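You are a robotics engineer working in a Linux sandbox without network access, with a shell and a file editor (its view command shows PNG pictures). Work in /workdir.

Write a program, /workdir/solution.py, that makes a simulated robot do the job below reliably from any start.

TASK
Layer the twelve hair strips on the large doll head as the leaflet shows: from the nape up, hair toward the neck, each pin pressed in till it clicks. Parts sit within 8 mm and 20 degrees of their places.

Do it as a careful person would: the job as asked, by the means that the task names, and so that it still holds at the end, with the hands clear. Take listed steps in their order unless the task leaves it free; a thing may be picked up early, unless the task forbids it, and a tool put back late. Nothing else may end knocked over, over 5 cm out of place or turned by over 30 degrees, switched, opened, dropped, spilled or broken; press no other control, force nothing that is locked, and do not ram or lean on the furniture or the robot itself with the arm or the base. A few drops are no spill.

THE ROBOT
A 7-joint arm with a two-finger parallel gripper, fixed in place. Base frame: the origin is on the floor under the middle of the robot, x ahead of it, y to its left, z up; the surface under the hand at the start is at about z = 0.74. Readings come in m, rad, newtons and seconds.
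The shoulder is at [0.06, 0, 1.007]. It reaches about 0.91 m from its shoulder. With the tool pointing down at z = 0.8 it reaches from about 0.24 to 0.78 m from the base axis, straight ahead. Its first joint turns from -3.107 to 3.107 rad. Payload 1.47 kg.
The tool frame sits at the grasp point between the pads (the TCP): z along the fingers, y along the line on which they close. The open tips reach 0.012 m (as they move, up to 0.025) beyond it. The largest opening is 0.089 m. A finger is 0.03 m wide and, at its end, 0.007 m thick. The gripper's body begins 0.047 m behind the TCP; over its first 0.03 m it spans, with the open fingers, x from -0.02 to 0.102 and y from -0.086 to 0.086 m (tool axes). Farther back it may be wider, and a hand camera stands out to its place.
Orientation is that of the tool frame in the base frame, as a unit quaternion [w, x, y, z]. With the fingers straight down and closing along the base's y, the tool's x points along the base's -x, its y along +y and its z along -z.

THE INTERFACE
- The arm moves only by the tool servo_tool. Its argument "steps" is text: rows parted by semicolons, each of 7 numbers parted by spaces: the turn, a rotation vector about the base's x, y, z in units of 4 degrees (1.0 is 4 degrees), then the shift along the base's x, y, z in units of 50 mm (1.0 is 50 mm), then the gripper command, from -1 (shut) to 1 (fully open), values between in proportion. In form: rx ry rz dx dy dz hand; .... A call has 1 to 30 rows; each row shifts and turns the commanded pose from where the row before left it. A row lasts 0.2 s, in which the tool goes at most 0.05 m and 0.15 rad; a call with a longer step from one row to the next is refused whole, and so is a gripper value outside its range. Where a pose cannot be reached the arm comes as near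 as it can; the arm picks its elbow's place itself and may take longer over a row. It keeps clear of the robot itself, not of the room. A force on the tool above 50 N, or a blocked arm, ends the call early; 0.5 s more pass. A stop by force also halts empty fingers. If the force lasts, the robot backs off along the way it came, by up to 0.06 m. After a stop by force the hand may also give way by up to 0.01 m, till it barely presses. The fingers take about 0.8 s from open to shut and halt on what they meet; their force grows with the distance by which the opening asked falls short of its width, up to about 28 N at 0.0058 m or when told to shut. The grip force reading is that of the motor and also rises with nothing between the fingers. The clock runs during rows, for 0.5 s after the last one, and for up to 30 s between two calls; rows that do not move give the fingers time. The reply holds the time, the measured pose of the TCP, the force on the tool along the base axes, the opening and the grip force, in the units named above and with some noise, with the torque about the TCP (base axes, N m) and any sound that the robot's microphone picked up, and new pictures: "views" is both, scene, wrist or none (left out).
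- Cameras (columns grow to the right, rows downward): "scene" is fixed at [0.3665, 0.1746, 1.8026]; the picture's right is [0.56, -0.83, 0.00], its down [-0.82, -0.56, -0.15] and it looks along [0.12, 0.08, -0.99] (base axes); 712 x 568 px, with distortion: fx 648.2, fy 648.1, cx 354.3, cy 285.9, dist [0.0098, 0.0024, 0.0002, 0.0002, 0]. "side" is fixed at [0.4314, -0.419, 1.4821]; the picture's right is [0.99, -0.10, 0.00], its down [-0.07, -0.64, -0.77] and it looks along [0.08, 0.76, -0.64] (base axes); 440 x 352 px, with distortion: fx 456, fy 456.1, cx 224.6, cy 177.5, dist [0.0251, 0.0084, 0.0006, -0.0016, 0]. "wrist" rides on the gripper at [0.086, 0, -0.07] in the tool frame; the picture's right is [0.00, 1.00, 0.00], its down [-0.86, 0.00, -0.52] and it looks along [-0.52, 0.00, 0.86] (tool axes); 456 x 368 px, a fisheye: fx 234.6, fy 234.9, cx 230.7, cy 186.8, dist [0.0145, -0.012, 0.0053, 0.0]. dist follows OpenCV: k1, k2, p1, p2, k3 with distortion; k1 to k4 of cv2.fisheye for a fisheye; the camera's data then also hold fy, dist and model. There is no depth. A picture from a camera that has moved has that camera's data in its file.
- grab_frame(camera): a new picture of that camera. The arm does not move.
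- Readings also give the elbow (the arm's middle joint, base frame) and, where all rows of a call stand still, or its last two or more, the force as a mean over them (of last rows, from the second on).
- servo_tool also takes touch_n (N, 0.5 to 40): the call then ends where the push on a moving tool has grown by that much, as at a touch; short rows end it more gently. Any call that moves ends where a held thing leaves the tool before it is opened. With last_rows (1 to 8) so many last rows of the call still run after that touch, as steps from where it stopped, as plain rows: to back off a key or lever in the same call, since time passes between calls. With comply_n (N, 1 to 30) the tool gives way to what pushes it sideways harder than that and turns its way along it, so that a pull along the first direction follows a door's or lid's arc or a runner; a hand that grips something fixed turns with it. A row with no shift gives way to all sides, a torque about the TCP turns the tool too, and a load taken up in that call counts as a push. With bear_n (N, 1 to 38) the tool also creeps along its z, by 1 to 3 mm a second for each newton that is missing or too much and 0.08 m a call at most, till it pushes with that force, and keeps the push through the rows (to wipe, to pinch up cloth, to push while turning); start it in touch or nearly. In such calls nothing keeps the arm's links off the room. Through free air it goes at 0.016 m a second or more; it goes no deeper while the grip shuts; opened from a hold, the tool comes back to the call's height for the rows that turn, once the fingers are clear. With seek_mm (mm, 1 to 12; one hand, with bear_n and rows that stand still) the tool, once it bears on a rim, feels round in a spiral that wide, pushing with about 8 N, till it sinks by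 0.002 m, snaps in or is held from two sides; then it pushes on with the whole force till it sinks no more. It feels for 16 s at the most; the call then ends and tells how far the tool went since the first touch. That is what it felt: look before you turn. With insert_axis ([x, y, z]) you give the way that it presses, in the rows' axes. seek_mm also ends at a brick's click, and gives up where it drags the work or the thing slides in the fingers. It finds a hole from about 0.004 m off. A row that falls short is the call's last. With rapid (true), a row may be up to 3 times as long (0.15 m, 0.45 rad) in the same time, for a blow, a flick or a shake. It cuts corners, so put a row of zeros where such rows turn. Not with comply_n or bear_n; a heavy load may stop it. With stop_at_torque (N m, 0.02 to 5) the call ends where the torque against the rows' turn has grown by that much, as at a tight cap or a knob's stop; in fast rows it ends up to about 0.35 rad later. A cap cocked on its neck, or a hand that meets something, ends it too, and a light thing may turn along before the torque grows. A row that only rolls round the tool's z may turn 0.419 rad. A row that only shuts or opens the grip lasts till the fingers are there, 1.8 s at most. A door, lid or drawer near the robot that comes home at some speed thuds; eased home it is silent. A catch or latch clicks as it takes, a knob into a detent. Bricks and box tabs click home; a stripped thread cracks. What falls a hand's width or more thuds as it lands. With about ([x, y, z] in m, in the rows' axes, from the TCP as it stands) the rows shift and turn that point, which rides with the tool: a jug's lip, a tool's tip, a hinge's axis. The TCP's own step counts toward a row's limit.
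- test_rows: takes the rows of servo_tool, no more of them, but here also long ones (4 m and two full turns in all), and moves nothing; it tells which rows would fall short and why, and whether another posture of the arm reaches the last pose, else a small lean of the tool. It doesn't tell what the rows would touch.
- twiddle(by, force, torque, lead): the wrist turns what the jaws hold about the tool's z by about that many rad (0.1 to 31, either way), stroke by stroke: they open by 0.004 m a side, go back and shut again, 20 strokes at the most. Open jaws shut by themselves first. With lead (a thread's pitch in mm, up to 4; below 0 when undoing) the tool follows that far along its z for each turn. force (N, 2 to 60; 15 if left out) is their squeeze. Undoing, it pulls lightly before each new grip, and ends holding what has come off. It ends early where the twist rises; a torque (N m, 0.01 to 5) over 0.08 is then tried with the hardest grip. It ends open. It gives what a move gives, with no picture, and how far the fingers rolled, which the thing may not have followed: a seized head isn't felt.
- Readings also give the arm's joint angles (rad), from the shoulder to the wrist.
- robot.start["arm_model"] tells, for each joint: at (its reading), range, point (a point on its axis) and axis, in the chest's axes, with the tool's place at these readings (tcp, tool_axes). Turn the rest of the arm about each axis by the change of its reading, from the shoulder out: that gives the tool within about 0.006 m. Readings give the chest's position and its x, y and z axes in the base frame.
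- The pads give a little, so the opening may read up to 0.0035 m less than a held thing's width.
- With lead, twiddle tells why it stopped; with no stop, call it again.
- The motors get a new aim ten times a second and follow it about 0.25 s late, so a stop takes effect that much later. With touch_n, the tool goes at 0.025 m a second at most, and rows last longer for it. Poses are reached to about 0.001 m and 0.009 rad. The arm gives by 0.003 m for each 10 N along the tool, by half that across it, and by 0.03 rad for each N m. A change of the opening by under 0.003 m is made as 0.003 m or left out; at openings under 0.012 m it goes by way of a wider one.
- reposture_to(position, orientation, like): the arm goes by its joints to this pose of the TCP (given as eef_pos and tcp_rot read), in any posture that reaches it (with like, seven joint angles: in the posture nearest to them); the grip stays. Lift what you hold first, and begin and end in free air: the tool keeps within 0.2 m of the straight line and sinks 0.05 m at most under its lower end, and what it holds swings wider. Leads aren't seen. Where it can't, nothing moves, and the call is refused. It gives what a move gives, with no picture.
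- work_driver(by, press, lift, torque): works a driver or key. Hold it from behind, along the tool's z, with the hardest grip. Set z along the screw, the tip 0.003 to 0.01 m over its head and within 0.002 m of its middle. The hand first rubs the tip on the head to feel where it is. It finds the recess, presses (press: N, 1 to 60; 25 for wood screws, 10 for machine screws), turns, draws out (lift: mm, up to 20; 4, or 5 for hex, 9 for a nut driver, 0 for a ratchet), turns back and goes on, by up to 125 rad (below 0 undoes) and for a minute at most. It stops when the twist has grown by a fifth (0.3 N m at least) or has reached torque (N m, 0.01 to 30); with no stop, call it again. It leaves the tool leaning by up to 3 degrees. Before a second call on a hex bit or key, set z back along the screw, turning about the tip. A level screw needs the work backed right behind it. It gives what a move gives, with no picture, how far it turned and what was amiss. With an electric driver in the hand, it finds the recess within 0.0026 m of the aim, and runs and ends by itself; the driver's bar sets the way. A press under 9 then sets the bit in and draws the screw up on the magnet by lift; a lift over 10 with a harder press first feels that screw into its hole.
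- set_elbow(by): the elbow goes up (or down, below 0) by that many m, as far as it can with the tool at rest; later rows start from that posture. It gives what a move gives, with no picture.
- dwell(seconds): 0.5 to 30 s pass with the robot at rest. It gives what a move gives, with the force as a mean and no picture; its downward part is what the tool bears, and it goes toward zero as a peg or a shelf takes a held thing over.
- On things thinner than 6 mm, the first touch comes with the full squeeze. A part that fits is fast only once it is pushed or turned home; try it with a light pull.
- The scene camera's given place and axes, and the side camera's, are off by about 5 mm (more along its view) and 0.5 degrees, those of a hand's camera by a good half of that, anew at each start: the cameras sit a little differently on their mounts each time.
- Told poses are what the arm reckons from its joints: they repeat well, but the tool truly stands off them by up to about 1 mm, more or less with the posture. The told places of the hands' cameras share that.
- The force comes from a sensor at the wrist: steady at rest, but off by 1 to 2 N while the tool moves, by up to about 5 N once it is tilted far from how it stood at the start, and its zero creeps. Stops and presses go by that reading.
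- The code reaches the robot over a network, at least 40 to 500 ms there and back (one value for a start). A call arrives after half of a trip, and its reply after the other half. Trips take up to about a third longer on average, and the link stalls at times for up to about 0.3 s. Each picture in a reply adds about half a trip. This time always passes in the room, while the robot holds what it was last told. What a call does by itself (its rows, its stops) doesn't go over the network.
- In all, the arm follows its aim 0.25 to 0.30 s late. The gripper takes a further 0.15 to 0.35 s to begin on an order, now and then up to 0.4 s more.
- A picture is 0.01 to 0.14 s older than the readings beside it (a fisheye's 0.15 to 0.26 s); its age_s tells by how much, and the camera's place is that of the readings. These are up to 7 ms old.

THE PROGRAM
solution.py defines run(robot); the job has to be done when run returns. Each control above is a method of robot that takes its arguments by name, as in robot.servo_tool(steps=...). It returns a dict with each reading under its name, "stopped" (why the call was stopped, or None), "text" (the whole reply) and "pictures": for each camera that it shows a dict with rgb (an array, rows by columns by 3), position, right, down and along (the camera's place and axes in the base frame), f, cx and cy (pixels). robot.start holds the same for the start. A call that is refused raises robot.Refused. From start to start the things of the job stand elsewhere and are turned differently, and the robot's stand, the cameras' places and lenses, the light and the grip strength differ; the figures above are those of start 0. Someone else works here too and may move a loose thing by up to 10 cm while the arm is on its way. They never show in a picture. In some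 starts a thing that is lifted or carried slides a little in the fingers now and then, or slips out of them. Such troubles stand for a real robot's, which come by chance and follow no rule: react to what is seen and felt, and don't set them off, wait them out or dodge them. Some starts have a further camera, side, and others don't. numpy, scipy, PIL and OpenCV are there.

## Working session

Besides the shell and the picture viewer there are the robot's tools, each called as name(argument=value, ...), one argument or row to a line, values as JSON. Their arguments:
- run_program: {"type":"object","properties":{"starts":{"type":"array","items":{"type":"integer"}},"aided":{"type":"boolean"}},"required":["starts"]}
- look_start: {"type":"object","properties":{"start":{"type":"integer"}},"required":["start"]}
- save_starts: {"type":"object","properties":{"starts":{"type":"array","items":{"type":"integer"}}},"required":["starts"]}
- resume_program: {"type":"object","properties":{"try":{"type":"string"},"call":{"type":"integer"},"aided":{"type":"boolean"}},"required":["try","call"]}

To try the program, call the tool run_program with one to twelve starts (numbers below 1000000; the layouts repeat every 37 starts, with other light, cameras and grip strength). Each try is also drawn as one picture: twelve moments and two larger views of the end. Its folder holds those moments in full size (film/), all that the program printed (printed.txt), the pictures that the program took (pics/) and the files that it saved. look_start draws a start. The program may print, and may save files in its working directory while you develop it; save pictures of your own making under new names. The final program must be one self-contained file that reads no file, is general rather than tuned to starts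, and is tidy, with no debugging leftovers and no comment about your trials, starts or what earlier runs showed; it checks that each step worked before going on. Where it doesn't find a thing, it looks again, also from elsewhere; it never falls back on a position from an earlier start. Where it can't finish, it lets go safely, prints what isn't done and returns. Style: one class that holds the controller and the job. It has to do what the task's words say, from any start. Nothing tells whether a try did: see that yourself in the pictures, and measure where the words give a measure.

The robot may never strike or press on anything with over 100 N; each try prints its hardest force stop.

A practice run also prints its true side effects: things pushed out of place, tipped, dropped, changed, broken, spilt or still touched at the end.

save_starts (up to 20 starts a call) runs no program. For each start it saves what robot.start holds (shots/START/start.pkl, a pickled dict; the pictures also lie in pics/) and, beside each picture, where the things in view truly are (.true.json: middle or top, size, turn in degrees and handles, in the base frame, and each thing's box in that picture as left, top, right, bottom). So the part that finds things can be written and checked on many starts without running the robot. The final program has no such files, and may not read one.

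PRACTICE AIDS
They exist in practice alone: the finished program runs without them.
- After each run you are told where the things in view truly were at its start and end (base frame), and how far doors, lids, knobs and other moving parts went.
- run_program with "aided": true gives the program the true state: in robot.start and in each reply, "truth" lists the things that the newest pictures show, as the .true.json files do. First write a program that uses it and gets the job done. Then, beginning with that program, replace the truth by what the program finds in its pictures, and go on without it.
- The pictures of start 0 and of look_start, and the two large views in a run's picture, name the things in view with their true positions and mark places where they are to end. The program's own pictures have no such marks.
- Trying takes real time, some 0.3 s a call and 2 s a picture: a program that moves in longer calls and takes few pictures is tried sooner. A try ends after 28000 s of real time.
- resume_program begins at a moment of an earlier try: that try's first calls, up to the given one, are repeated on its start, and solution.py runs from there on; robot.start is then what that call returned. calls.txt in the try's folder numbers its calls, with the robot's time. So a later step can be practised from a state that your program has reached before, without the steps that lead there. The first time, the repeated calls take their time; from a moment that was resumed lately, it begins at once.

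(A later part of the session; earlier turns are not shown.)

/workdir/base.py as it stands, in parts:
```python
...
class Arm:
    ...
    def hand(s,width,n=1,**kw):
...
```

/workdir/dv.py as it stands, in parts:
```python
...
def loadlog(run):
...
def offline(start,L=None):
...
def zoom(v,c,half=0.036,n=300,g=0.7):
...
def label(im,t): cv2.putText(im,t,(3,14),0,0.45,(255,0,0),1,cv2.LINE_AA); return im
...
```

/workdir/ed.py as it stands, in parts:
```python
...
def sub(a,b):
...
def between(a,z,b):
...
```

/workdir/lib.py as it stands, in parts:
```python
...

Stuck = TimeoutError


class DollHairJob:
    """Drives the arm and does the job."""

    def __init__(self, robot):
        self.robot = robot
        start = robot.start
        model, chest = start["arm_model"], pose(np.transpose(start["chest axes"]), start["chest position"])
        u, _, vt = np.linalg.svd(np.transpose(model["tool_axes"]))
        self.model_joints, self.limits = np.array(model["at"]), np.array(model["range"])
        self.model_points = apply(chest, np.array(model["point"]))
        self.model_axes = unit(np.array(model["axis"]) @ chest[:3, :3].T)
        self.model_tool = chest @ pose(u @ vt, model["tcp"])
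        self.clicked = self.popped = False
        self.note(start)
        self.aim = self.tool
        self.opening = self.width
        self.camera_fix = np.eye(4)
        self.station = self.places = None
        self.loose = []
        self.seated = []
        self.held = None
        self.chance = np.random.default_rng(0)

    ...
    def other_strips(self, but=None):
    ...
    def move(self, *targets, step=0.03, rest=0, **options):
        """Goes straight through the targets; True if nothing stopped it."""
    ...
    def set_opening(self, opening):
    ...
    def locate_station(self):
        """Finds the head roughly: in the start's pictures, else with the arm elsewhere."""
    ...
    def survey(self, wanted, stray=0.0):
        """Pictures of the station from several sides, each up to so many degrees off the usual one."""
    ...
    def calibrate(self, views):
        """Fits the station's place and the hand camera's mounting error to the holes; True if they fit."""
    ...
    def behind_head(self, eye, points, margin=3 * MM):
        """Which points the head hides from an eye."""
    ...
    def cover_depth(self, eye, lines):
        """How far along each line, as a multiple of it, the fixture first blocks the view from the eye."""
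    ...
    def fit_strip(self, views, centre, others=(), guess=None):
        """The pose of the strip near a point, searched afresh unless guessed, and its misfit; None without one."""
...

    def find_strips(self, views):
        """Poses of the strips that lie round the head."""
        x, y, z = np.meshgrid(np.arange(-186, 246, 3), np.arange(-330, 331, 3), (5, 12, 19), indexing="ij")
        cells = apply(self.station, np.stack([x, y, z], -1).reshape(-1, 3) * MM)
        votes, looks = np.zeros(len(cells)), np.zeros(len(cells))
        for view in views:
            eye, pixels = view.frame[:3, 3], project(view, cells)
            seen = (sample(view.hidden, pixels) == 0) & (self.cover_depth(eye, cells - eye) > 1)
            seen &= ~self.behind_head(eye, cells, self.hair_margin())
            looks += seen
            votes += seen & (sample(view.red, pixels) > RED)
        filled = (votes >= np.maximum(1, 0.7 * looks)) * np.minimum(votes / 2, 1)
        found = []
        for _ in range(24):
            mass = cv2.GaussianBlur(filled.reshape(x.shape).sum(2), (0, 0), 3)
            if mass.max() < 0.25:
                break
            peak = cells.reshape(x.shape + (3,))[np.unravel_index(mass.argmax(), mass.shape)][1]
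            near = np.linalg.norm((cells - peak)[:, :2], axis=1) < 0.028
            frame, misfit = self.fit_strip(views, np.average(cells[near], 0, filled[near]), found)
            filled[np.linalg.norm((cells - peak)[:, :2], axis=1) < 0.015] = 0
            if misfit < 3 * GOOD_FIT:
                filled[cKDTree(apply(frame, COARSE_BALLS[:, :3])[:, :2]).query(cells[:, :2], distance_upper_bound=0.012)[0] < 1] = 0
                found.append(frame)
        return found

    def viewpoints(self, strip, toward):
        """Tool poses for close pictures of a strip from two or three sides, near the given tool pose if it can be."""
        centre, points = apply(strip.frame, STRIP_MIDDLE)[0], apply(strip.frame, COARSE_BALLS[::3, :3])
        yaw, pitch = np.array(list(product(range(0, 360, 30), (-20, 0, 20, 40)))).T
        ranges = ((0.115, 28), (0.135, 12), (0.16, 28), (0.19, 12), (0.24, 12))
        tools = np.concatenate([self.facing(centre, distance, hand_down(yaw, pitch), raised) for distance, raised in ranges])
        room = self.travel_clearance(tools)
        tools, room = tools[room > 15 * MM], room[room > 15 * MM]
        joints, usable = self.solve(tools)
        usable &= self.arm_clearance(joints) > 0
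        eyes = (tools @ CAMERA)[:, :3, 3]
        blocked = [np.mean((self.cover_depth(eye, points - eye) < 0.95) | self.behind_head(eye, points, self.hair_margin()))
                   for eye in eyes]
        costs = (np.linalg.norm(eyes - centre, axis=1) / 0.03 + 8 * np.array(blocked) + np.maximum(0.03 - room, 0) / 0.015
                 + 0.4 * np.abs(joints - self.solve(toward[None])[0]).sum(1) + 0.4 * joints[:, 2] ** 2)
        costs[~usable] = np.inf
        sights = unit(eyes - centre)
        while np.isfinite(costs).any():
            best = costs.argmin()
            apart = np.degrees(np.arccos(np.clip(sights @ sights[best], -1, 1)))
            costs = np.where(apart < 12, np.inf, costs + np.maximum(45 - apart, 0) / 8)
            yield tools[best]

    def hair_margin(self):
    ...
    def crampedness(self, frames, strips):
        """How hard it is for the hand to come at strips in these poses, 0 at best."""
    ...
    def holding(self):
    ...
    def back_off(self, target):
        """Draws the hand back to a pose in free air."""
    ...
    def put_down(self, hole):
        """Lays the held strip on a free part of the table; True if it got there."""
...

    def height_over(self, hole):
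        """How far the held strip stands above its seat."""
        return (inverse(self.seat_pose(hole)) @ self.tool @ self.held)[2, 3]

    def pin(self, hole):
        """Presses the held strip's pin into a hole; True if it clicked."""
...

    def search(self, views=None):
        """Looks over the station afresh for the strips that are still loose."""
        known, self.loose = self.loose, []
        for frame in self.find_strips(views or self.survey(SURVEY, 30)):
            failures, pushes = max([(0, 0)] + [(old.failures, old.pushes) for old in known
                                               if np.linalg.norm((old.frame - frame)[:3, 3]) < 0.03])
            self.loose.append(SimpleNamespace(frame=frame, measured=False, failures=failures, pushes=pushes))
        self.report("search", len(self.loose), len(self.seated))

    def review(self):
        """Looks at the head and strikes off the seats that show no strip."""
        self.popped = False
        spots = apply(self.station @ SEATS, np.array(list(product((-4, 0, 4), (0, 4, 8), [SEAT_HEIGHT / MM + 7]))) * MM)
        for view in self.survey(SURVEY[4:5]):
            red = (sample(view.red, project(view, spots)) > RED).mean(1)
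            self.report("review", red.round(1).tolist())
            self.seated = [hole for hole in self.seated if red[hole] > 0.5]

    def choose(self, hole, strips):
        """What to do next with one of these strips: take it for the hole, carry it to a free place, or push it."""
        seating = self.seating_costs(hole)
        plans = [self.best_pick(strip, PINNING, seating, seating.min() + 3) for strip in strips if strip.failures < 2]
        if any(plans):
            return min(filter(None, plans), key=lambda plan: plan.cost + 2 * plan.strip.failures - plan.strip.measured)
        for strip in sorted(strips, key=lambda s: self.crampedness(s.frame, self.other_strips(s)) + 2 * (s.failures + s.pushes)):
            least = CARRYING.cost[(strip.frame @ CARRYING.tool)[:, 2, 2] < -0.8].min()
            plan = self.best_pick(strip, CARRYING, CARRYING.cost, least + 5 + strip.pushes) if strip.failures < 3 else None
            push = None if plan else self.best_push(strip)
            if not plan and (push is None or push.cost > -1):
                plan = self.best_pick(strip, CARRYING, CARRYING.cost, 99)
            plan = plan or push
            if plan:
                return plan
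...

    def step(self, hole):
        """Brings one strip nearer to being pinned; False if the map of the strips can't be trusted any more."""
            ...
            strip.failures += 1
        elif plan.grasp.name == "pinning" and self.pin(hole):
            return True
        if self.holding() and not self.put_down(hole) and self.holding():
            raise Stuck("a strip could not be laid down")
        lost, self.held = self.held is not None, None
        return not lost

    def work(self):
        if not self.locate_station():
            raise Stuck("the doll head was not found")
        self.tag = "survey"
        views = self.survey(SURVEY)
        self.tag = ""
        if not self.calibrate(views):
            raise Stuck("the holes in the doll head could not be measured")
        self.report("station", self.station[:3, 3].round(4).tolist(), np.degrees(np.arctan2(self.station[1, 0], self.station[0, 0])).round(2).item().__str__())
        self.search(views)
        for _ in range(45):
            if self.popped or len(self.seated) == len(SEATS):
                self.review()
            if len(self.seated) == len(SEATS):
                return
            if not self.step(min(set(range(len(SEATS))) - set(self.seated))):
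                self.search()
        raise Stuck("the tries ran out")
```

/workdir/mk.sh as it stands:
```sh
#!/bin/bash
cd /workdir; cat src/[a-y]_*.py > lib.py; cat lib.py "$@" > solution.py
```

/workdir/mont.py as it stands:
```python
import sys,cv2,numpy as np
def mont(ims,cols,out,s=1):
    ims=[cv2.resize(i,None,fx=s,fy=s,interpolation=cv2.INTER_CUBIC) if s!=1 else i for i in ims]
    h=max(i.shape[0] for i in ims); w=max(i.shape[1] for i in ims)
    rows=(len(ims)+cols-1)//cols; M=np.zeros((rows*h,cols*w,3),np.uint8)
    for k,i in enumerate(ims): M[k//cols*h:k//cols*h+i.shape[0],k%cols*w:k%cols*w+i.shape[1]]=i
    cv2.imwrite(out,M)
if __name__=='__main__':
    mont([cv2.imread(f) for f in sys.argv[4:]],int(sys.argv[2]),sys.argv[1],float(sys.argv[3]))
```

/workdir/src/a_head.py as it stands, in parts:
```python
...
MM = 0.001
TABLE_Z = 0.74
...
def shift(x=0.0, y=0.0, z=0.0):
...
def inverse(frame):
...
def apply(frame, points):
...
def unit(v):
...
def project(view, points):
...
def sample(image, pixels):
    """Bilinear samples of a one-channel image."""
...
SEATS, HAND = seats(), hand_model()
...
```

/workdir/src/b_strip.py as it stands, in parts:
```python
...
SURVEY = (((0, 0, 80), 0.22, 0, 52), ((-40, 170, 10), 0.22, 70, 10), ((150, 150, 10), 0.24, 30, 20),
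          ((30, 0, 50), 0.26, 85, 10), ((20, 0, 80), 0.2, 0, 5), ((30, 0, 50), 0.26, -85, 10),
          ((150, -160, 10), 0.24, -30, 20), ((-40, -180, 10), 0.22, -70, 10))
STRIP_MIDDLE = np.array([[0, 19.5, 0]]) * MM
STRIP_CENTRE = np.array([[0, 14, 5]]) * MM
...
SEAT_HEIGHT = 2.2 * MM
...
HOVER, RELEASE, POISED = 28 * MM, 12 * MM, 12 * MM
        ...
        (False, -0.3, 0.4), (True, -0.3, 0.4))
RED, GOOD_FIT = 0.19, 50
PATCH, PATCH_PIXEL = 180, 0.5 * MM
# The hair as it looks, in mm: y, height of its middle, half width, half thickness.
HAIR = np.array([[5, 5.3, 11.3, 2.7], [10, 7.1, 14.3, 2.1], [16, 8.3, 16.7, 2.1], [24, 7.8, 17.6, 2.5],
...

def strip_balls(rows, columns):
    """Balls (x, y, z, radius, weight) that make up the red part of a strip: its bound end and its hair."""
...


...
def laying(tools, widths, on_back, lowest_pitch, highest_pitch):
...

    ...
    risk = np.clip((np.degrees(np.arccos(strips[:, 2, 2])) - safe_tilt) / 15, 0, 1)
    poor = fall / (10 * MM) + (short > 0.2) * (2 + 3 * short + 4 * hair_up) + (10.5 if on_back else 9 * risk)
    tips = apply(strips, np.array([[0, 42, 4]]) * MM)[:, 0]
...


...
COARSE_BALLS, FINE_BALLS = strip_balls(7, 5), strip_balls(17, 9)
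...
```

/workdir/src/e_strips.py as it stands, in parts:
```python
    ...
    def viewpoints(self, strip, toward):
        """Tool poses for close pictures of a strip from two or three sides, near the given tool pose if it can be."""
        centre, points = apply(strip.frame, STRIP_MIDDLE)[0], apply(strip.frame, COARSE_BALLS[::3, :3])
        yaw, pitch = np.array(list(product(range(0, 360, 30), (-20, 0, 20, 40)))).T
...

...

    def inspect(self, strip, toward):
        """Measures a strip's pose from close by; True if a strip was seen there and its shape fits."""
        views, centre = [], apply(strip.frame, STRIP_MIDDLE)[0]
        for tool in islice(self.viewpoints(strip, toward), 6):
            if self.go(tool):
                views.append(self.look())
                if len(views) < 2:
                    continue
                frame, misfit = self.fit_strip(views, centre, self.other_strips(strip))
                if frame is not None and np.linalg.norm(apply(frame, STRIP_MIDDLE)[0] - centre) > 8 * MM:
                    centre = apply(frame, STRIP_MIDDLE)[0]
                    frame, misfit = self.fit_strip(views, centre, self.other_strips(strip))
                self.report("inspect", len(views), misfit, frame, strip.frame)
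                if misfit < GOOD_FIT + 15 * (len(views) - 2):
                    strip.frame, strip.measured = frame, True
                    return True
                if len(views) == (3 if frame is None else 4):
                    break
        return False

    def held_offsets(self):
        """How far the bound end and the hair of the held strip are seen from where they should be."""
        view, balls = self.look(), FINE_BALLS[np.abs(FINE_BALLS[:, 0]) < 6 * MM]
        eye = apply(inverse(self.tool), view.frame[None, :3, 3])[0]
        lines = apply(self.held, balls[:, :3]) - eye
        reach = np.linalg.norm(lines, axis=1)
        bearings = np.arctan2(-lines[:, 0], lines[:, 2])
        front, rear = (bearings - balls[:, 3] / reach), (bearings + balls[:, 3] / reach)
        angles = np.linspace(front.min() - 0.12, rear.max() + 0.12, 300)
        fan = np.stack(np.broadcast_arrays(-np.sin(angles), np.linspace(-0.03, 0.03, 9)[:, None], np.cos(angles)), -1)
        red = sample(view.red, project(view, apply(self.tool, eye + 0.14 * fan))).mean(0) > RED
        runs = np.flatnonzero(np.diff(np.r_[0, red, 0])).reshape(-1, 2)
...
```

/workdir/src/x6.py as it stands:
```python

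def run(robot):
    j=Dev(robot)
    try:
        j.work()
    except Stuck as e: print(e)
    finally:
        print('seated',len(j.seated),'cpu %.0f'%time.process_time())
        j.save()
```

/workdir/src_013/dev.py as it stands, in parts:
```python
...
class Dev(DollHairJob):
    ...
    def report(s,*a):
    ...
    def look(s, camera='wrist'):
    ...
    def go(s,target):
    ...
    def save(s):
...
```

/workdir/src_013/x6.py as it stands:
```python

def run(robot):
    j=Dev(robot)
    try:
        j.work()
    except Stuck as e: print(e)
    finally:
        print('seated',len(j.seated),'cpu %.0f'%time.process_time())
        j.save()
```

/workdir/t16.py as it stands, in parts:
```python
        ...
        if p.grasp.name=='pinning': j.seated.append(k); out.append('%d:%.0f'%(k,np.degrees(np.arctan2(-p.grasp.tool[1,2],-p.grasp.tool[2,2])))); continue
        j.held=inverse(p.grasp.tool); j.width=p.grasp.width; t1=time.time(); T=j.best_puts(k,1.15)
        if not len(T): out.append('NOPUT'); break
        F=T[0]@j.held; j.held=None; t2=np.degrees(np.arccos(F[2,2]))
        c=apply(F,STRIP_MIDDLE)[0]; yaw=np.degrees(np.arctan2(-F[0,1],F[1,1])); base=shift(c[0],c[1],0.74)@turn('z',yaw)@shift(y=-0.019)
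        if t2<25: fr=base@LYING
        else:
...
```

```bash
cd /workdir; python - <<'E'
from ed import *
sub("(2 + 3 * short + 4 * hair_up)","(2 + (3 + sideways ** 2) * short + 4 * hair_up)")
E
./mk.sh; grep -n "search\|inspect [34]" runs/013_start16/notes.txt | head -24 | cut -c1-150; cat t22.py; grep -n "search" runs/013_start4/notes.txt | head -5;  grep -n "search" runs/013_start20/notes.txt | head -5; grep -n "search" runs/013_start18/notes.txt | head -8
```

```text
2:42/28 search 12 0
28:319/185 inspect 3 323.3 <445.6 191.7 743.4 y133 t17> <475.8 176.1 749.6 y133 t4>
29:327/189 inspect 4 265.6 <445.5 191.6 743.4 y133 t17> <475.8 176.1 749.6 y133 t4>
30:370/221 search 7 3
95:1112/644 search 1 9
101:1198/687 inspect 3 25.1 <577.6 503.3 750.3 y91 t173> <572.8 471.4 767.9 y115 t92>
117:1393/801 search 0 10
118:1448/836 search 0 10
119:1494/865 search 0 10
120:1540/895 search 0 10
121:1586/924 search 0 10
122:1638/957 search 0 10
123:1681/985 search 0 10
124:1734/1019 search 2 10
130:1827/1069 inspect 3 149.9 <348.2 285.3 751.3 y-142 t39> <332.6 321.0 746.7 y-69 t46>
131:1837/1074 inspect 4 145.1 <348.0 285.5 751.2 y-142 t38> <332.6 321.0 746.7 y-69 t46>
132:1878/1100 search 0 10
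133:1928/1131 search 0 10
134:1972/1157 search 0 10
135:2020/1188 search 0 10
136:2070/1221 search 2 10
138:2096/1233 inspect 3 165.1 <336.8 282.1 755.4 y45 t147> <328.9 299.0 746.6 y-34 t44>
139:2107/1239 inspect 4 inf None <328.9 299.0 746.6 y-34 t44>
142:2170/1281 search 1 10
from dv import *
run=sys.argv[1]; st=int(run.split('start')[1]); L=loadlog(run); j=offline(st,L); V=[v for v in L['views'] if v.tag=='survey'][:5]; T=truth(st)
F=j.find_strips(V); ims=[]
for v in V:
    im=bgr(v,0.8); im=cv2.resize(im,None,fx=1.3,fy=1.3,interpolation=cv2.INTER_CUBIC)
    for f in F: dots(im,project(v,apply(f,STRIP_MIDDLE)),(0,255,0),1.3,3)
    for t in T: dots(im,project(v,np.array(t['centre'])),(255,0,0),1.3,6)
    ims.append(im[20:400,40:560])
for f in F:
    d,dy,dt,tl=versus(f,T); print(describe(f),d.round(1),'dyaw %.1f dtilt %.1f tilt %d'%(dy,dt,tl),'%.0f'%j.fit_strip(V,apply(f,STRIP_MIDDLE)[0],[g for g in F if g is not f],f)[1])
C=[v for v in L['views'] if v.tag!='survey']
if len(sys.argv)>2: ims.append(cv2.resize(bgr(C[int(sys.argv[2])],0.8),None,fx=1.3,fy=1.3)[20:400,40:560])
mont(ims,3,'v/a.png')
2:36/23 search 12 0
64:737/426 search 5 7
104:1230/695 search 3 9
122:1459/820 search 1 10
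133:1614/904 search 1 11
2:44/23 search 12 0
31:414/209 search 7 4
41:564/285 search 7 5
59:808/398 search 6 6
77:1059/512 search 5 7
2:41/26 search 12 0
55:695/374 search 5 6
143:1930/996 search 3 9
177:2422/1227 search 2 9
```

```bash
cd /workdir; export OMP_NUM_THREADS=1; cat > t33.py <<'E'
from dv import *
run=sys.argv[1]; st=int(run.split('start')[1]); L=loadlog(run); j=offline(st,L); t0,t1=map(float,sys.argv[2:4]); c=np.array([float(x) for x in sys.argv[4:7]])*MM
V=[v for v in L['views'] if t0<=v.clock<=t1]; ims=[]
for v in V:
    if np.linalg.norm(v.frame[:3,3]-c)<0.35 and sample(v.hidden,project(v,c[None]))[0]==0: ims.append(label(zoom(v,c,0.06,260)[0],'%.0f'%v.clock))
mont(ims[:10],5,'v/a.png')
E
python t33.py 013_start16 1690 1840 340 295 750; sed -n 22,31p runs/013_start16/notes.txt | cut -c1-140
```

```text
275/157 in hand near [1.7mm 1.5mm]
279/158 touch 5.5mm [0.1 -0.6 0.3]
283/159    STOP stopped in row 3: it sank and bears again, or is held from two sides; the commanded pose is now the measured one [-4.4 -1.5 
283/159 seek -0.8mm ['the tool went since the first touch: [0.0055, 0.0005, -0.0037]']
288/163 press -2.1mm [-4.0 3.4 16.5] snap
311/179 inspect 2 314.6 <468.8 183.3 762.4 y-169 t130> <475.8 176.1 749.6 y133 t4>
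319/185 inspect 3 323.3 <445.6 191.7 743.4 y133 t17> <475.8 176.1 749.6 y133 t4>
327/189 inspect 4 265.6 <445.5 191.6 743.4 y133 t17> <475.8 176.1 749.6 y133 t4>
370/221 search 7 3
397/233 inspect 2 29.8 <446.0 190.6 743.6 y135 t17> <445.1 191.0 743.6 y133 t17>
```

View /workdir/v/a.png

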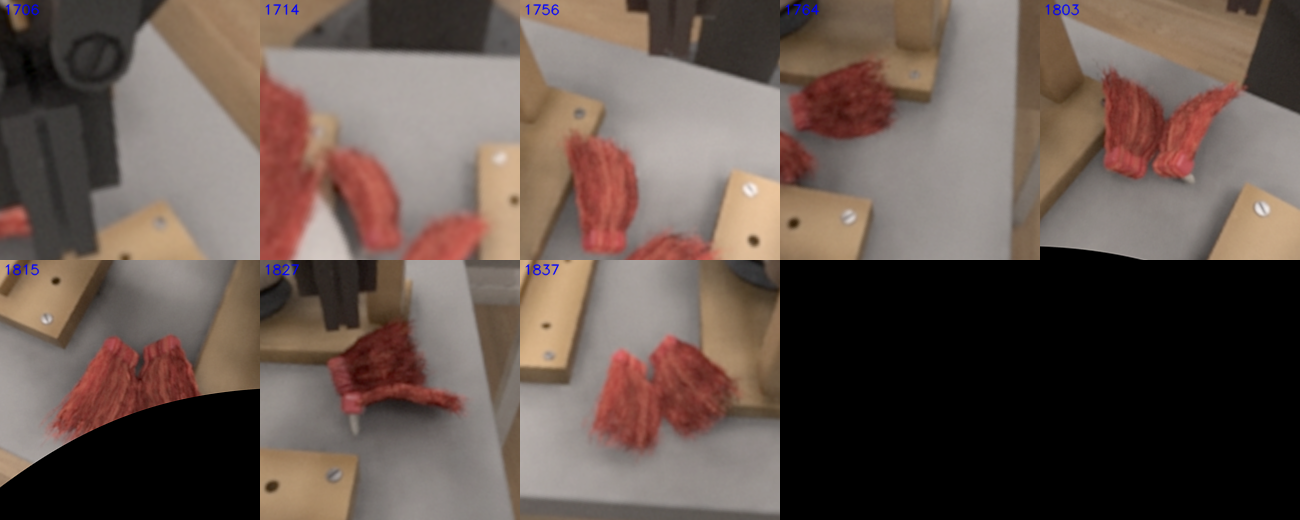

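```bash
cd /workdir; export OMP_NUM_THREADS=1; cat > /tmp/e2.py <<'E'
from ed import *
between('''    def find_strips(self, views):''','''    def viewpoints''','''    def find_strips(self, views, around=None, known=()):
        """The strips that lie round the head, or near one point, besides the known ones: pose and misfit of each."""
        x, y, z = np.meshgrid(np.arange(-186, 246, 3), np.arange(-330, 331, 3), (5, 12, 19), indexing="ij")
        cells = apply(self.station, np.stack([x, y, z], -1).reshape(-1, 3) * MM)
        votes, looks = np.zeros(len(cells)), np.zeros(len(cells))
        for view in views:
            eye, pixels = view.frame[:3, 3], project(view, cells)
            seen = (sample(view.hidden, pixels) == 0) & (self.cover_depth(eye, cells - eye) > 1)
            seen &= ~self.behind_head(eye, cells, self.hair_margin())
            looks += seen
            votes += seen & (sample(view.red, pixels) > RED)
        filled = (votes >= np.maximum(1, 0.7 * looks)) * np.minimum(votes / 2, 1)
        if around is not None:
            filled[np.linalg.norm((cells - around)[:, :2], axis=1) > NEARBY + 0.02] = 0

        def clear_off(points, reach):
            filled[cKDTree(points[:, :2]).query(cells[:, :2], distance_upper_bound=reach)[0] < 1] = 0

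        for frame in known:
            clear_off(apply(frame, COARSE_BALLS[:, :3]), 9 * MM)
        frames, misfits = [], []
        for _ in range(24):
            mass = cv2.GaussianBlur(filled.reshape(x.shape).sum(2), (0, 0), 3)
            if mass.max() < 0.25:
                break
            peak = cells.reshape(x.shape + (3,))[np.unravel_index(mass.argmax(), mass.shape)][1]
            near = np.linalg.norm((cells - peak)[:, :2], axis=1) < 0.028
            frame, misfit = self.fit_strip(views, np.average(cells[near], 0, filled[near]), [*known, *frames])
            if frame is not None:
                clear_off(apply(frame, COARSE_BALLS[:, :3]), 9 * MM)
                frames.append(frame)
                misfits.append(misfit)
            if frame is None or filled[near].sum() > 0.8 * mass.max() * 56:
                clear_off(peak[None], 15 * MM)

        # Strips that touch make one shape: each is fitted again with the others left out of it.
        for k in list(range(len(frames))) * 2:
            if misfits[k] > 0.8 * GOOD_FIT:
                others = [*known, *frames[:k], *frames[k + 1:]]
                frame, misfits[k] = self.fit_strip(views, apply(frames[k], STRIP_MIDDLE)[0], others)
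                frames[k] = frames[k] if frame is None else frame
        return [(frame, misfit) for frame, misfit in zip(frames, misfits) if misfit < 3 * GOOD_FIT]

''')
sub('''RED, GOOD_FIT = 0.19, 50
''','''RED, GOOD_FIT = 0.19, 50
NEARBY = 0.06
''')
E
python /tmp/e2.py; ./mk.sh; cat > t34.py <<'E'
from dv import *
import time,re
run=sys.argv[1]; st=int(run.split('start')[1]); L=loadlog(run); j=offline(st,L); lim=int(sys.argv[2]); skip=int(sys.argv[3]) if len(sys.argv)>3 else 0
S=[l.split() for l in open(f'runs/{run}/notes.txt') if ' search ' in l][skip:lim]
for s in S:
    call=int(s[0].split('/')[1]); V=[v for v in L['views'] if v.call<=call and v.fisheye][-8:]; j.seated=list(range(int(s[3]))); t0=time.process_time()
    F=j.find_strips(V); print(s[0],'was',s[2],'of',12-int(s[3]),'now',len(F),'%.0fs'%(time.process_time()-t0),' '.join('%d,%d t%d m%d;'%(*(apply(inverse(j.station)@f,STRIP_MIDDLE)[0,:2]*1e3),np.degrees(np.arccos(f[2,2])),m) for f,m in F),flush=True)
E
python t34.py 013_start16 14
```

```text
42/28 was 12 of 12 now 12 13s 196,-192 t17 m33; -12,188 t1 m29; 59,-76 t17 m22; 196,-13 t17 m35; 134,-50 t17 m39; 88,75 t17 m33; -37,-80 t17 m28; -129,-170 t17 m29; 181,47 t17 m43; -72,58 t44 m20; -97,-110 t3 m27; -43,93 t43 m26;
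370/221 was 7 of 9 now 8 16s 197,-192 t17 m33; 59,-77 t17 m28; 88,75 t17 m30; 181,47 t17 m41; -129,-169 t17 m125; -73,56 t42 m135; -43,93 t45 m28; -36,-82 t172 m86;
1112/644 was 1 of 3 now 1 6s 144,-276 t173 m35;
1393/801 was 0 of 2 now 2 4s -73,58 t43 m25; -51,89 t133 m135;
1448/836 was 0 of 2 now 0 5s 
1494/865 was 0 of 2 now 2 5s -72,58 t43 m21; -47,91 t33 m122;
1540/895 was 0 of 2 now 2 3s -72,58 t43 m17; -43,93 t43 m22;
1586/924 was 0 of 2 now 2 5s -49,58 t12 m111; -44,92 t41 m42;
1638/957 was 0 of 2 now 0 4s 
1681/985 was 0 of 2 now 1 3s -73,57 t43 m21;
1734/1019 was 2 of 2 now 2 3s -72,58 t40 m79; -43,93 t44 m29;
1878/1100 was 0 of 2 now 0 3s 
1928/1131 was 0 of 2 now 2 4s -113,80 t44 m101; -99,62 t19 m149;
1972/1157 was 0 of 2 now 1 3s -117,60 t167 m5;
```

```bash
cd /workdir; export OMP_NUM_THREADS=1; cat > /tmp/e2.py <<'E'
from ed import *
sub('''        frames, misfits = [], []
''','''        known, frames, misfits = [*known, *self.station @ SEATS[self.seated]], [], []
''')
sub('''            if frame is not None:
                clear_off(apply(frame, COARSE_BALLS[:, :3]), 9 * MM)
                frames.append(frame)
                misfits.append(misfit)
            if frame is None or filled[near].sum() > 0.8 * mass.max() * 56:
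                clear_off(peak[None], 15 * MM)
''','''            before = filled[near].sum()
            if frame is not None:
                clear_off(apply(frame, COARSE_BALLS[:, :3]), 9 * MM)
            if filled[near].sum() < 0.8 * before:
                frames.append(frame)
                misfits.append(misfit)
            else:
                clear_off(peak[None], 15 * MM)
''')
E
python /tmp/e2.py; ./mk.sh; python t34.py 013_start16 14 1
```

```text
370/221 was 7 of 9 now 9 9s 197,-192 t17 m33; 59,-77 t17 m28; -108,-78 t17 m33; 88,75 t17 m30; 181,47 t17 m41; -129,-170 t17 m26; -72,58 t43 m23; -43,93 t45 m28; -37,-80 t18 m16;
1112/644 was 1 of 3 now 2 4s 144,-276 t173 m35; -44,92 t37 m138;
1393/801 was 0 of 2 now 2 3s -72,58 t44 m24; -43,93 t43 m34;
1448/836 was 0 of 2 now 2 3s -72,58 t40 m27; -43,93 t42 m31;
1494/865 was 0 of 2 now 2 4s -72,58 t43 m29; -43,93 t45 m27;
1540/895 was 0 of 2 now 2 4s -72,58 t43 m14; -43,93 t43 m22;
1586/924 was 0 of 2 now 2 4s -72,57 t42 m23; -44,93 t43 m26;
1638/957 was 0 of 2 now 0 4s 
1681/985 was 0 of 2 now 2 4s -72,58 t44 m25; -44,93 t43 m32;
1734/1019 was 2 of 2 now 2 4s -72,58 t43 m28; -43,93 t44 m29;
1878/1100 was 0 of 2 now 1 4s -118,79 t31 m86;
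1928/1131 was 0 of 2 now 1 3s -122,65 t142 m19;
1972/1157 was 0 of 2 now 2 4s -105,53 t158 m71; -127,65 t143 m21;
```

```bash
cd /workdir; export OMP_NUM_THREADS=1; cat > /tmp/e3.py <<'E'
from ed import *
sub('''        return [(frame, misfit) for frame, misfit in zip(frames, misfits) if misfit < 3 * GOOD_FIT]
''','''        return [(frames[k], misfits[k]) for k in np.argsort(misfits) if np.isfinite(misfits[k])]

    def record(self, frame):
        """An entry for a loose strip, which takes over the troubles counted for those known near its place."""
        near = [old for old in self.loose if np.linalg.norm(middle(old.frame) - middle(frame)) < 0.025]
        return SimpleNamespace(frame=frame, measured=False, failures=max((old.failures for old in near), default=0),
                               pushes=max((old.pushes for old in near), default=0))
''')
sub('pose and misfit of each."""','pose and misfit, best first."""')
between('''    def inspect(self, strip, toward):''','''    def held_offsets''','''    def inspect(self, strip, toward):
        """Measures a strip's pose from close by; True if a strip was seen there and its shape fits."""
        views, centre = [], middle(strip.frame)
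        for tool in islice(self.viewpoints(strip, toward), 6):
            if not self.go(tool):
                continue
            views.append(self.look())
            if len(views) < 2:
                continue
            frame, misfit = self.fit_strip(views, centre, self.other_strips(strip))
            if frame is not None and np.linalg.norm(middle(frame) - centre) > 8 * MM:
                frame, misfit = self.fit_strip(views, middle(frame), self.other_strips(strip))
            self.report("inspect", len(views), misfit, frame, strip.frame)
            enough = GOOD_FIT + 15 * (len(views) - 2) + 40 * strip.failures * (len(views) == 4)
            if misfit > enough and len(views) > 2:
                far = [s for s in self.loose if np.linalg.norm(middle(s.frame) - centre) > NEARBY]
                found = self.find_strips(views, centre, [s.frame for s in far])
                self.report("  nearby", *[x for pair in found for x in pair])
                if not found:
                    return False
                if found[0][1] < enough:
                    frame, misfit = found[0]
                    self.loose = far + [strip] + [self.record(other) for other, poor in found[1:] if poor < 6 * GOOD_FIT]
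            if misfit < enough:
                strip.frame, strip.measured = frame, True
                return True
            if len(views) == 4:
                break
        return False

''')
sub('''def strip_balls(rows, columns):''','''def middle(strip):
    return apply(strip, STRIP_MIDDLE)[..., 0, :]


def strip_balls(rows, columns):''')
between('''    def search(self, views=None):''','''    def choose(self''','''    def search(self, views=None):
        """Looks over the station afresh for the strips that are still loose."""
        found = self.find_strips(views or self.survey(SURVEY, 30))
        self.loose = [self.record(frame) for k, (frame, misfit) in enumerate(found)
                      if misfit < (12 if k < len(SEATS) - len(self.seated) else 1.5) * GOOD_FIT]
        self.report("search", len(self.loose), len(self.seated), [int(m) for _, m in found])

    def review(self):
        """Looks at the head from above and from both sides and strikes off the seats that show no strip."""
        self.popped = False
        seats = self.station @ SEATS
        spots = apply(seats, np.array(list(product((-4, 0, 4), (0, 4, 8), [SEAT_HEIGHT / MM + 7]))) * MM)
        seen, bare = np.zeros((2, len(SEATS)))
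        for view in self.survey(HEAD_VIEWS):
            pixels = project(view, spots)
            facing = (unit(view.frame[:3, 3] - seats[:, :3, 3]) * seats[:, :3, 2]).sum(1) > 0.7
            shown = (sample(view.hidden, pixels) == 0) & facing[:, None]
            seen += shown.sum(1)
            bare += (shown & (sample(view.red, pixels) < RED)).sum(1)
        self.report("review", seen.astype(int).tolist(), bare.astype(int).tolist())
        self.seated = [hole for hole in self.seated if bare[hole] <= 0.5 * seen[hole]]

''')
sub('''          ((150, -160, 10), 0.24, -30, 20), ((-40, -180, 10), 0.22, -70, 10))
''','''          ((150, -160, 10), 0.24, -30, 20), ((-40, -180, 10), 0.22, -70, 10), ((-115, -70, 10), 0.22, -45, 15),
          ((-115, 70, 10), 0.22, 45, 15))
HEAD_VIEWS = (((0, 0, 140), 0.16, 60, 15), ((0, 0, 140), 0.16, 0, 20), ((0, 0, 140), 0.16, -60, 15))
''')
sub('''        for strip in sorted(strips, key=lambda s: self.crampedness(s.frame, self.other_strips(s)) + 2 * (s.failures + s.pushes)):
''','''        for strip in sorted(strips, key=lambda s: self.crampedness(s.frame, self.other_strips(s))
                            + 2 * (s.failures + s.pushes) + 3 * (s.frame[2, 2] < -0.5)):
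''')
sub('''        elif plan.grasp.name == "pinning" and self.pin(hole):''','''        elif plan.grasp.name == "pinning" and abs(self.width - plan.grasp.width) < 2.5 * MM and self.pin(hole):''')
sub("for _ in range(45):","for _ in range(60):")
E
python /tmp/e3.py; sed -i 's/apply(strip.frame, STRIP_MIDDLE)\[0\]/middle(strip.frame)/; s/apply(frames\[k\], STRIP_MIDDLE)\[0\]/middle(frames[k])/' src/e_strips.py; ./mk.sh src/dev.py src/x6.py; cat runs/01[23]*/notes.txt | grep "grip pinning" | awk '{printf "%.0f\n",$5}' | sort -n | uniq -c | tr '\n' ';'; sed -i 's/T=j.best_puts(k,1.15)/W=min((laying(p.grasp.tool[None],np.array([j.width]),*q) for q in PUTS),key=lambda w:w.poor[0]); T=j.best_puts(k,W)/; s/F=T\[0\]@j.held; j.held=None/F=T[0][0]@j.held; j.held=None/; s/if t2<25: fr=base@LYING/if t2<25 or abs(F[2,1])>0.6 or W.on_back: fr=T[0][1]/' t16.py; (python t16.py 8 11 19 > o1.txt &  python t16.py 24 28 16 > o2.txt; wait); cat o1.txt o2.txt
```

```text
    148 18;L8 0:0 1:-7 2:-7 3:0 4:7 5:14 6:-7 7:21 8:28 [18>9 hair0 c3.7 0.6s+1.0s] 9:0 [171>70 pin0 c6.7 0.9s+1.1s] 10:0 [2>5 end7 c3.1 0.9s+0.7s] 11:0
L11 0:0 1:7 2:-7 3:0 4:0 [18>13 end0 c3.4 1.8s+0.9s] 5:0 6:28 [18>9 end0 c0.2 1.0s+1.0s] 7:0 [171>72 pin0 c7.8 1.0s+1.4s] [75>12 length0 c3.8 0.9s+1.0s] 8:0 push18(47,-92>36,-95 2s) push18(-68,-82>-108,-76 4s) [18>9 end14 c3.2 1.2s+1.8s] 9:49 push18(-43,75>-107,74 4s) [18>9 hair0 c3.8 1.5s+1.1s] 10:7 push18(36,-95>24,-96 3s) push18(24,-96>-91,-94 2s) push18(-91,-94>-111,-88 4s) [18>9 hair7 c3.3 0.8s+1.1s] 11:0
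L19 0:0 1:7 [18>9 end7 c0.9 2.7s+0.9s] 2:0 [18>9 end7 c2.9 2.0s+0.7s] 3:-7 [18>9 end0 c0.5 1.4s+0.6s] 4:0 [18>9 hair0 c2.5 1.2s+0.6s] 5:0 [171>75 pin0 c7.0 1.3s+1.0s] [75>12 length7 c4.5 1.2s+0.9s] 6:0 [18>9 end0 c2.0 1.1s+0.5s] 7:0 [18>9 hair0 c2.5 1.1s+0.5s] 8:0 push18(196,210>80,211 3s) 9:14 [2>9 length0 c3.3 1.0s+0.9s] 10:14 [2>9 length0 c3.7 1.0s+1.3s] 11:28
L24 0:0 1:-7 2:0 3:0 4:0 [18>9 hair0 c2.5 1.8s+0.9s] 5:0 [18>9 end0 c0.9 1.2s+0.7s] 6:0 [18>9 hair0 c2.5 1.0s+0.7s] 7:0 [18>9 end7 c1.5 1.0s+0.6s] 8:0 push58(18,-99>120,-70 5s) [58>13 length0 c3.6 0.6s+0.6s] 9:14 push18(-73,-67>-113,-79 5s) [18>9 end7 c3.5 1.5s+1.3s] 10:14 [171>172 pin0 c10.6 1.2s+0.9s] [172>70 pin0 c6.3 0.7s+1.2s] 11:28
L28 0:0 1:-7 2:0 3:0 4:14 5:7 6:21 [18>16 end0 c4.1 1.2s+0.9s] 7:0 [47>11 length7 c3.8 0.6s+0.8s] 8:0 push18(61,88>161,71 5s) 9:7 push18(-2,-92>101,-82 3s) 10:14 [171>75 pin0 c8.9 0.6s+0.5s] [75>11 length0 c2.9 0.9s+0.9s] 11:0
L16 0:0 1:-7 2:0 3:0 4:-14 5:14 [18>9 hair0 c2.3 0.8s+1.3s] 6:0 [18>13 end0 c0.5 1.0s+0.9s] 7:0 push18(-36,-79>79,-75 4s) [18>9 hair0 c2.7 1.0s+1.1s] 8:0 push47(-43,94>-113,83 5s) [47>11 length0 c3.2 0.6s+1.1s] 9:14 push18(197,-192>120,-189 3s) push18(120,-189>14,-218 3s) 10:0 [47>9 length0 c3.0 0.6s+0.7s] 11:7
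```

```bash
cd /workdir; export OMP_NUM_THREADS=1; cat > /tmp/e4.py <<'E'
from ed import *
sub('''

Stuck = TimeoutError


class''','''

class''')
sub('''            raise Stuck("a strip could not be laid down")
        lost, self.held = self.held is not None, None
        return not lost
''','''            self.let_go()
            return False
        lost, self.held = self.held is not None, None
        return not lost
''')
sub('''    def height_over(self, hole):''','''    def let_go(self):
        """The last resort: lowers the held strip till it touches something, and opens the hand."""
        self.move(shift(z=TABLE_Z - self.aim[2, 3]) @ self.aim, step=4 * MM, touch_n=3)
        self.held = None
        self.set_opening(self.width + RELEASE)
        self.back_off(self.aim @ shift(z=-HOVER))

    def height_over(self, hole):''')
between('''    def work(self):''',None,'''    def work(self):
        """Does the job; gives what kept it from being done, or None."""
        if not self.locate_station():
            return "the doll head was not found"
        for stray in (0, 20, 30):
            self.tag = "survey"
            views = self.survey(SURVEY, stray)
            self.tag = ""
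            if self.calibrate(views):
                break
        else:
            return "the holes in the doll head could not be measured"
        self.report("station", self.station[:3, 3].round(4).tolist(), np.degrees(np.arctan2(self.station[1, 0], self.station[0, 0])).round(2).item().__str__())
        self.search(views)
        futile = 0
        while futile < PATIENCE and (self.loose or futile < 6):
            if self.popped or len(self.seated) == len(SEATS):
                self.review()
            hole, before = min(set(range(len(SEATS) + 1)) - set(self.seated)), self.most_seated
            if hole == len(SEATS):
                return None
            if not self.step(hole):
                self.search()
            self.most_seated = max(before, len(self.seated))
            futile = 0 if self.most_seated > before else futile + 1
        return "the other strips could not be " + ("taken and pinned" if self.loose else "found")

    def finish(self):
        """Lets go of anything still held and lifts the hand clear of the work."""
        if self.holding() and not self.put_down(0) and self.holding():
            self.let_go()
        if self.station is not None:
            self.survey(SURVEY[4:5])

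    def run(self):
        try:
            trouble = self.work()
        except self.robot.Refused as refusal:
            trouble = f"the robot refused a move ({refusal})"
        self.finish()
        if trouble:
            print(f"Not done: {len(self.seated)} of {len(SEATS)} strips are pinned; {trouble}.")
        else:
            print("All twelve strips are pinned.")
''')
sub('''        self.seated = []
''','''        self.seated, self.most_seated = [], 0
''')
sub('''NEARBY = 0.06
''','''NEARBY = 0.06
PATIENCE = 20
''')
E
python /tmp/e4.py; cat > src/x6.py <<'E'

def run(robot):
    j=Dev(robot)
    try:
        j.run()
    finally:
        print('cpu %.0f'%time.process_time())
        j.save()
E
./mk.sh src/dev.py src/x6.py; python -c "import solution"; grep -n Stuck src/*.py | grep -v "src/x"
```

```text
(no output)
```

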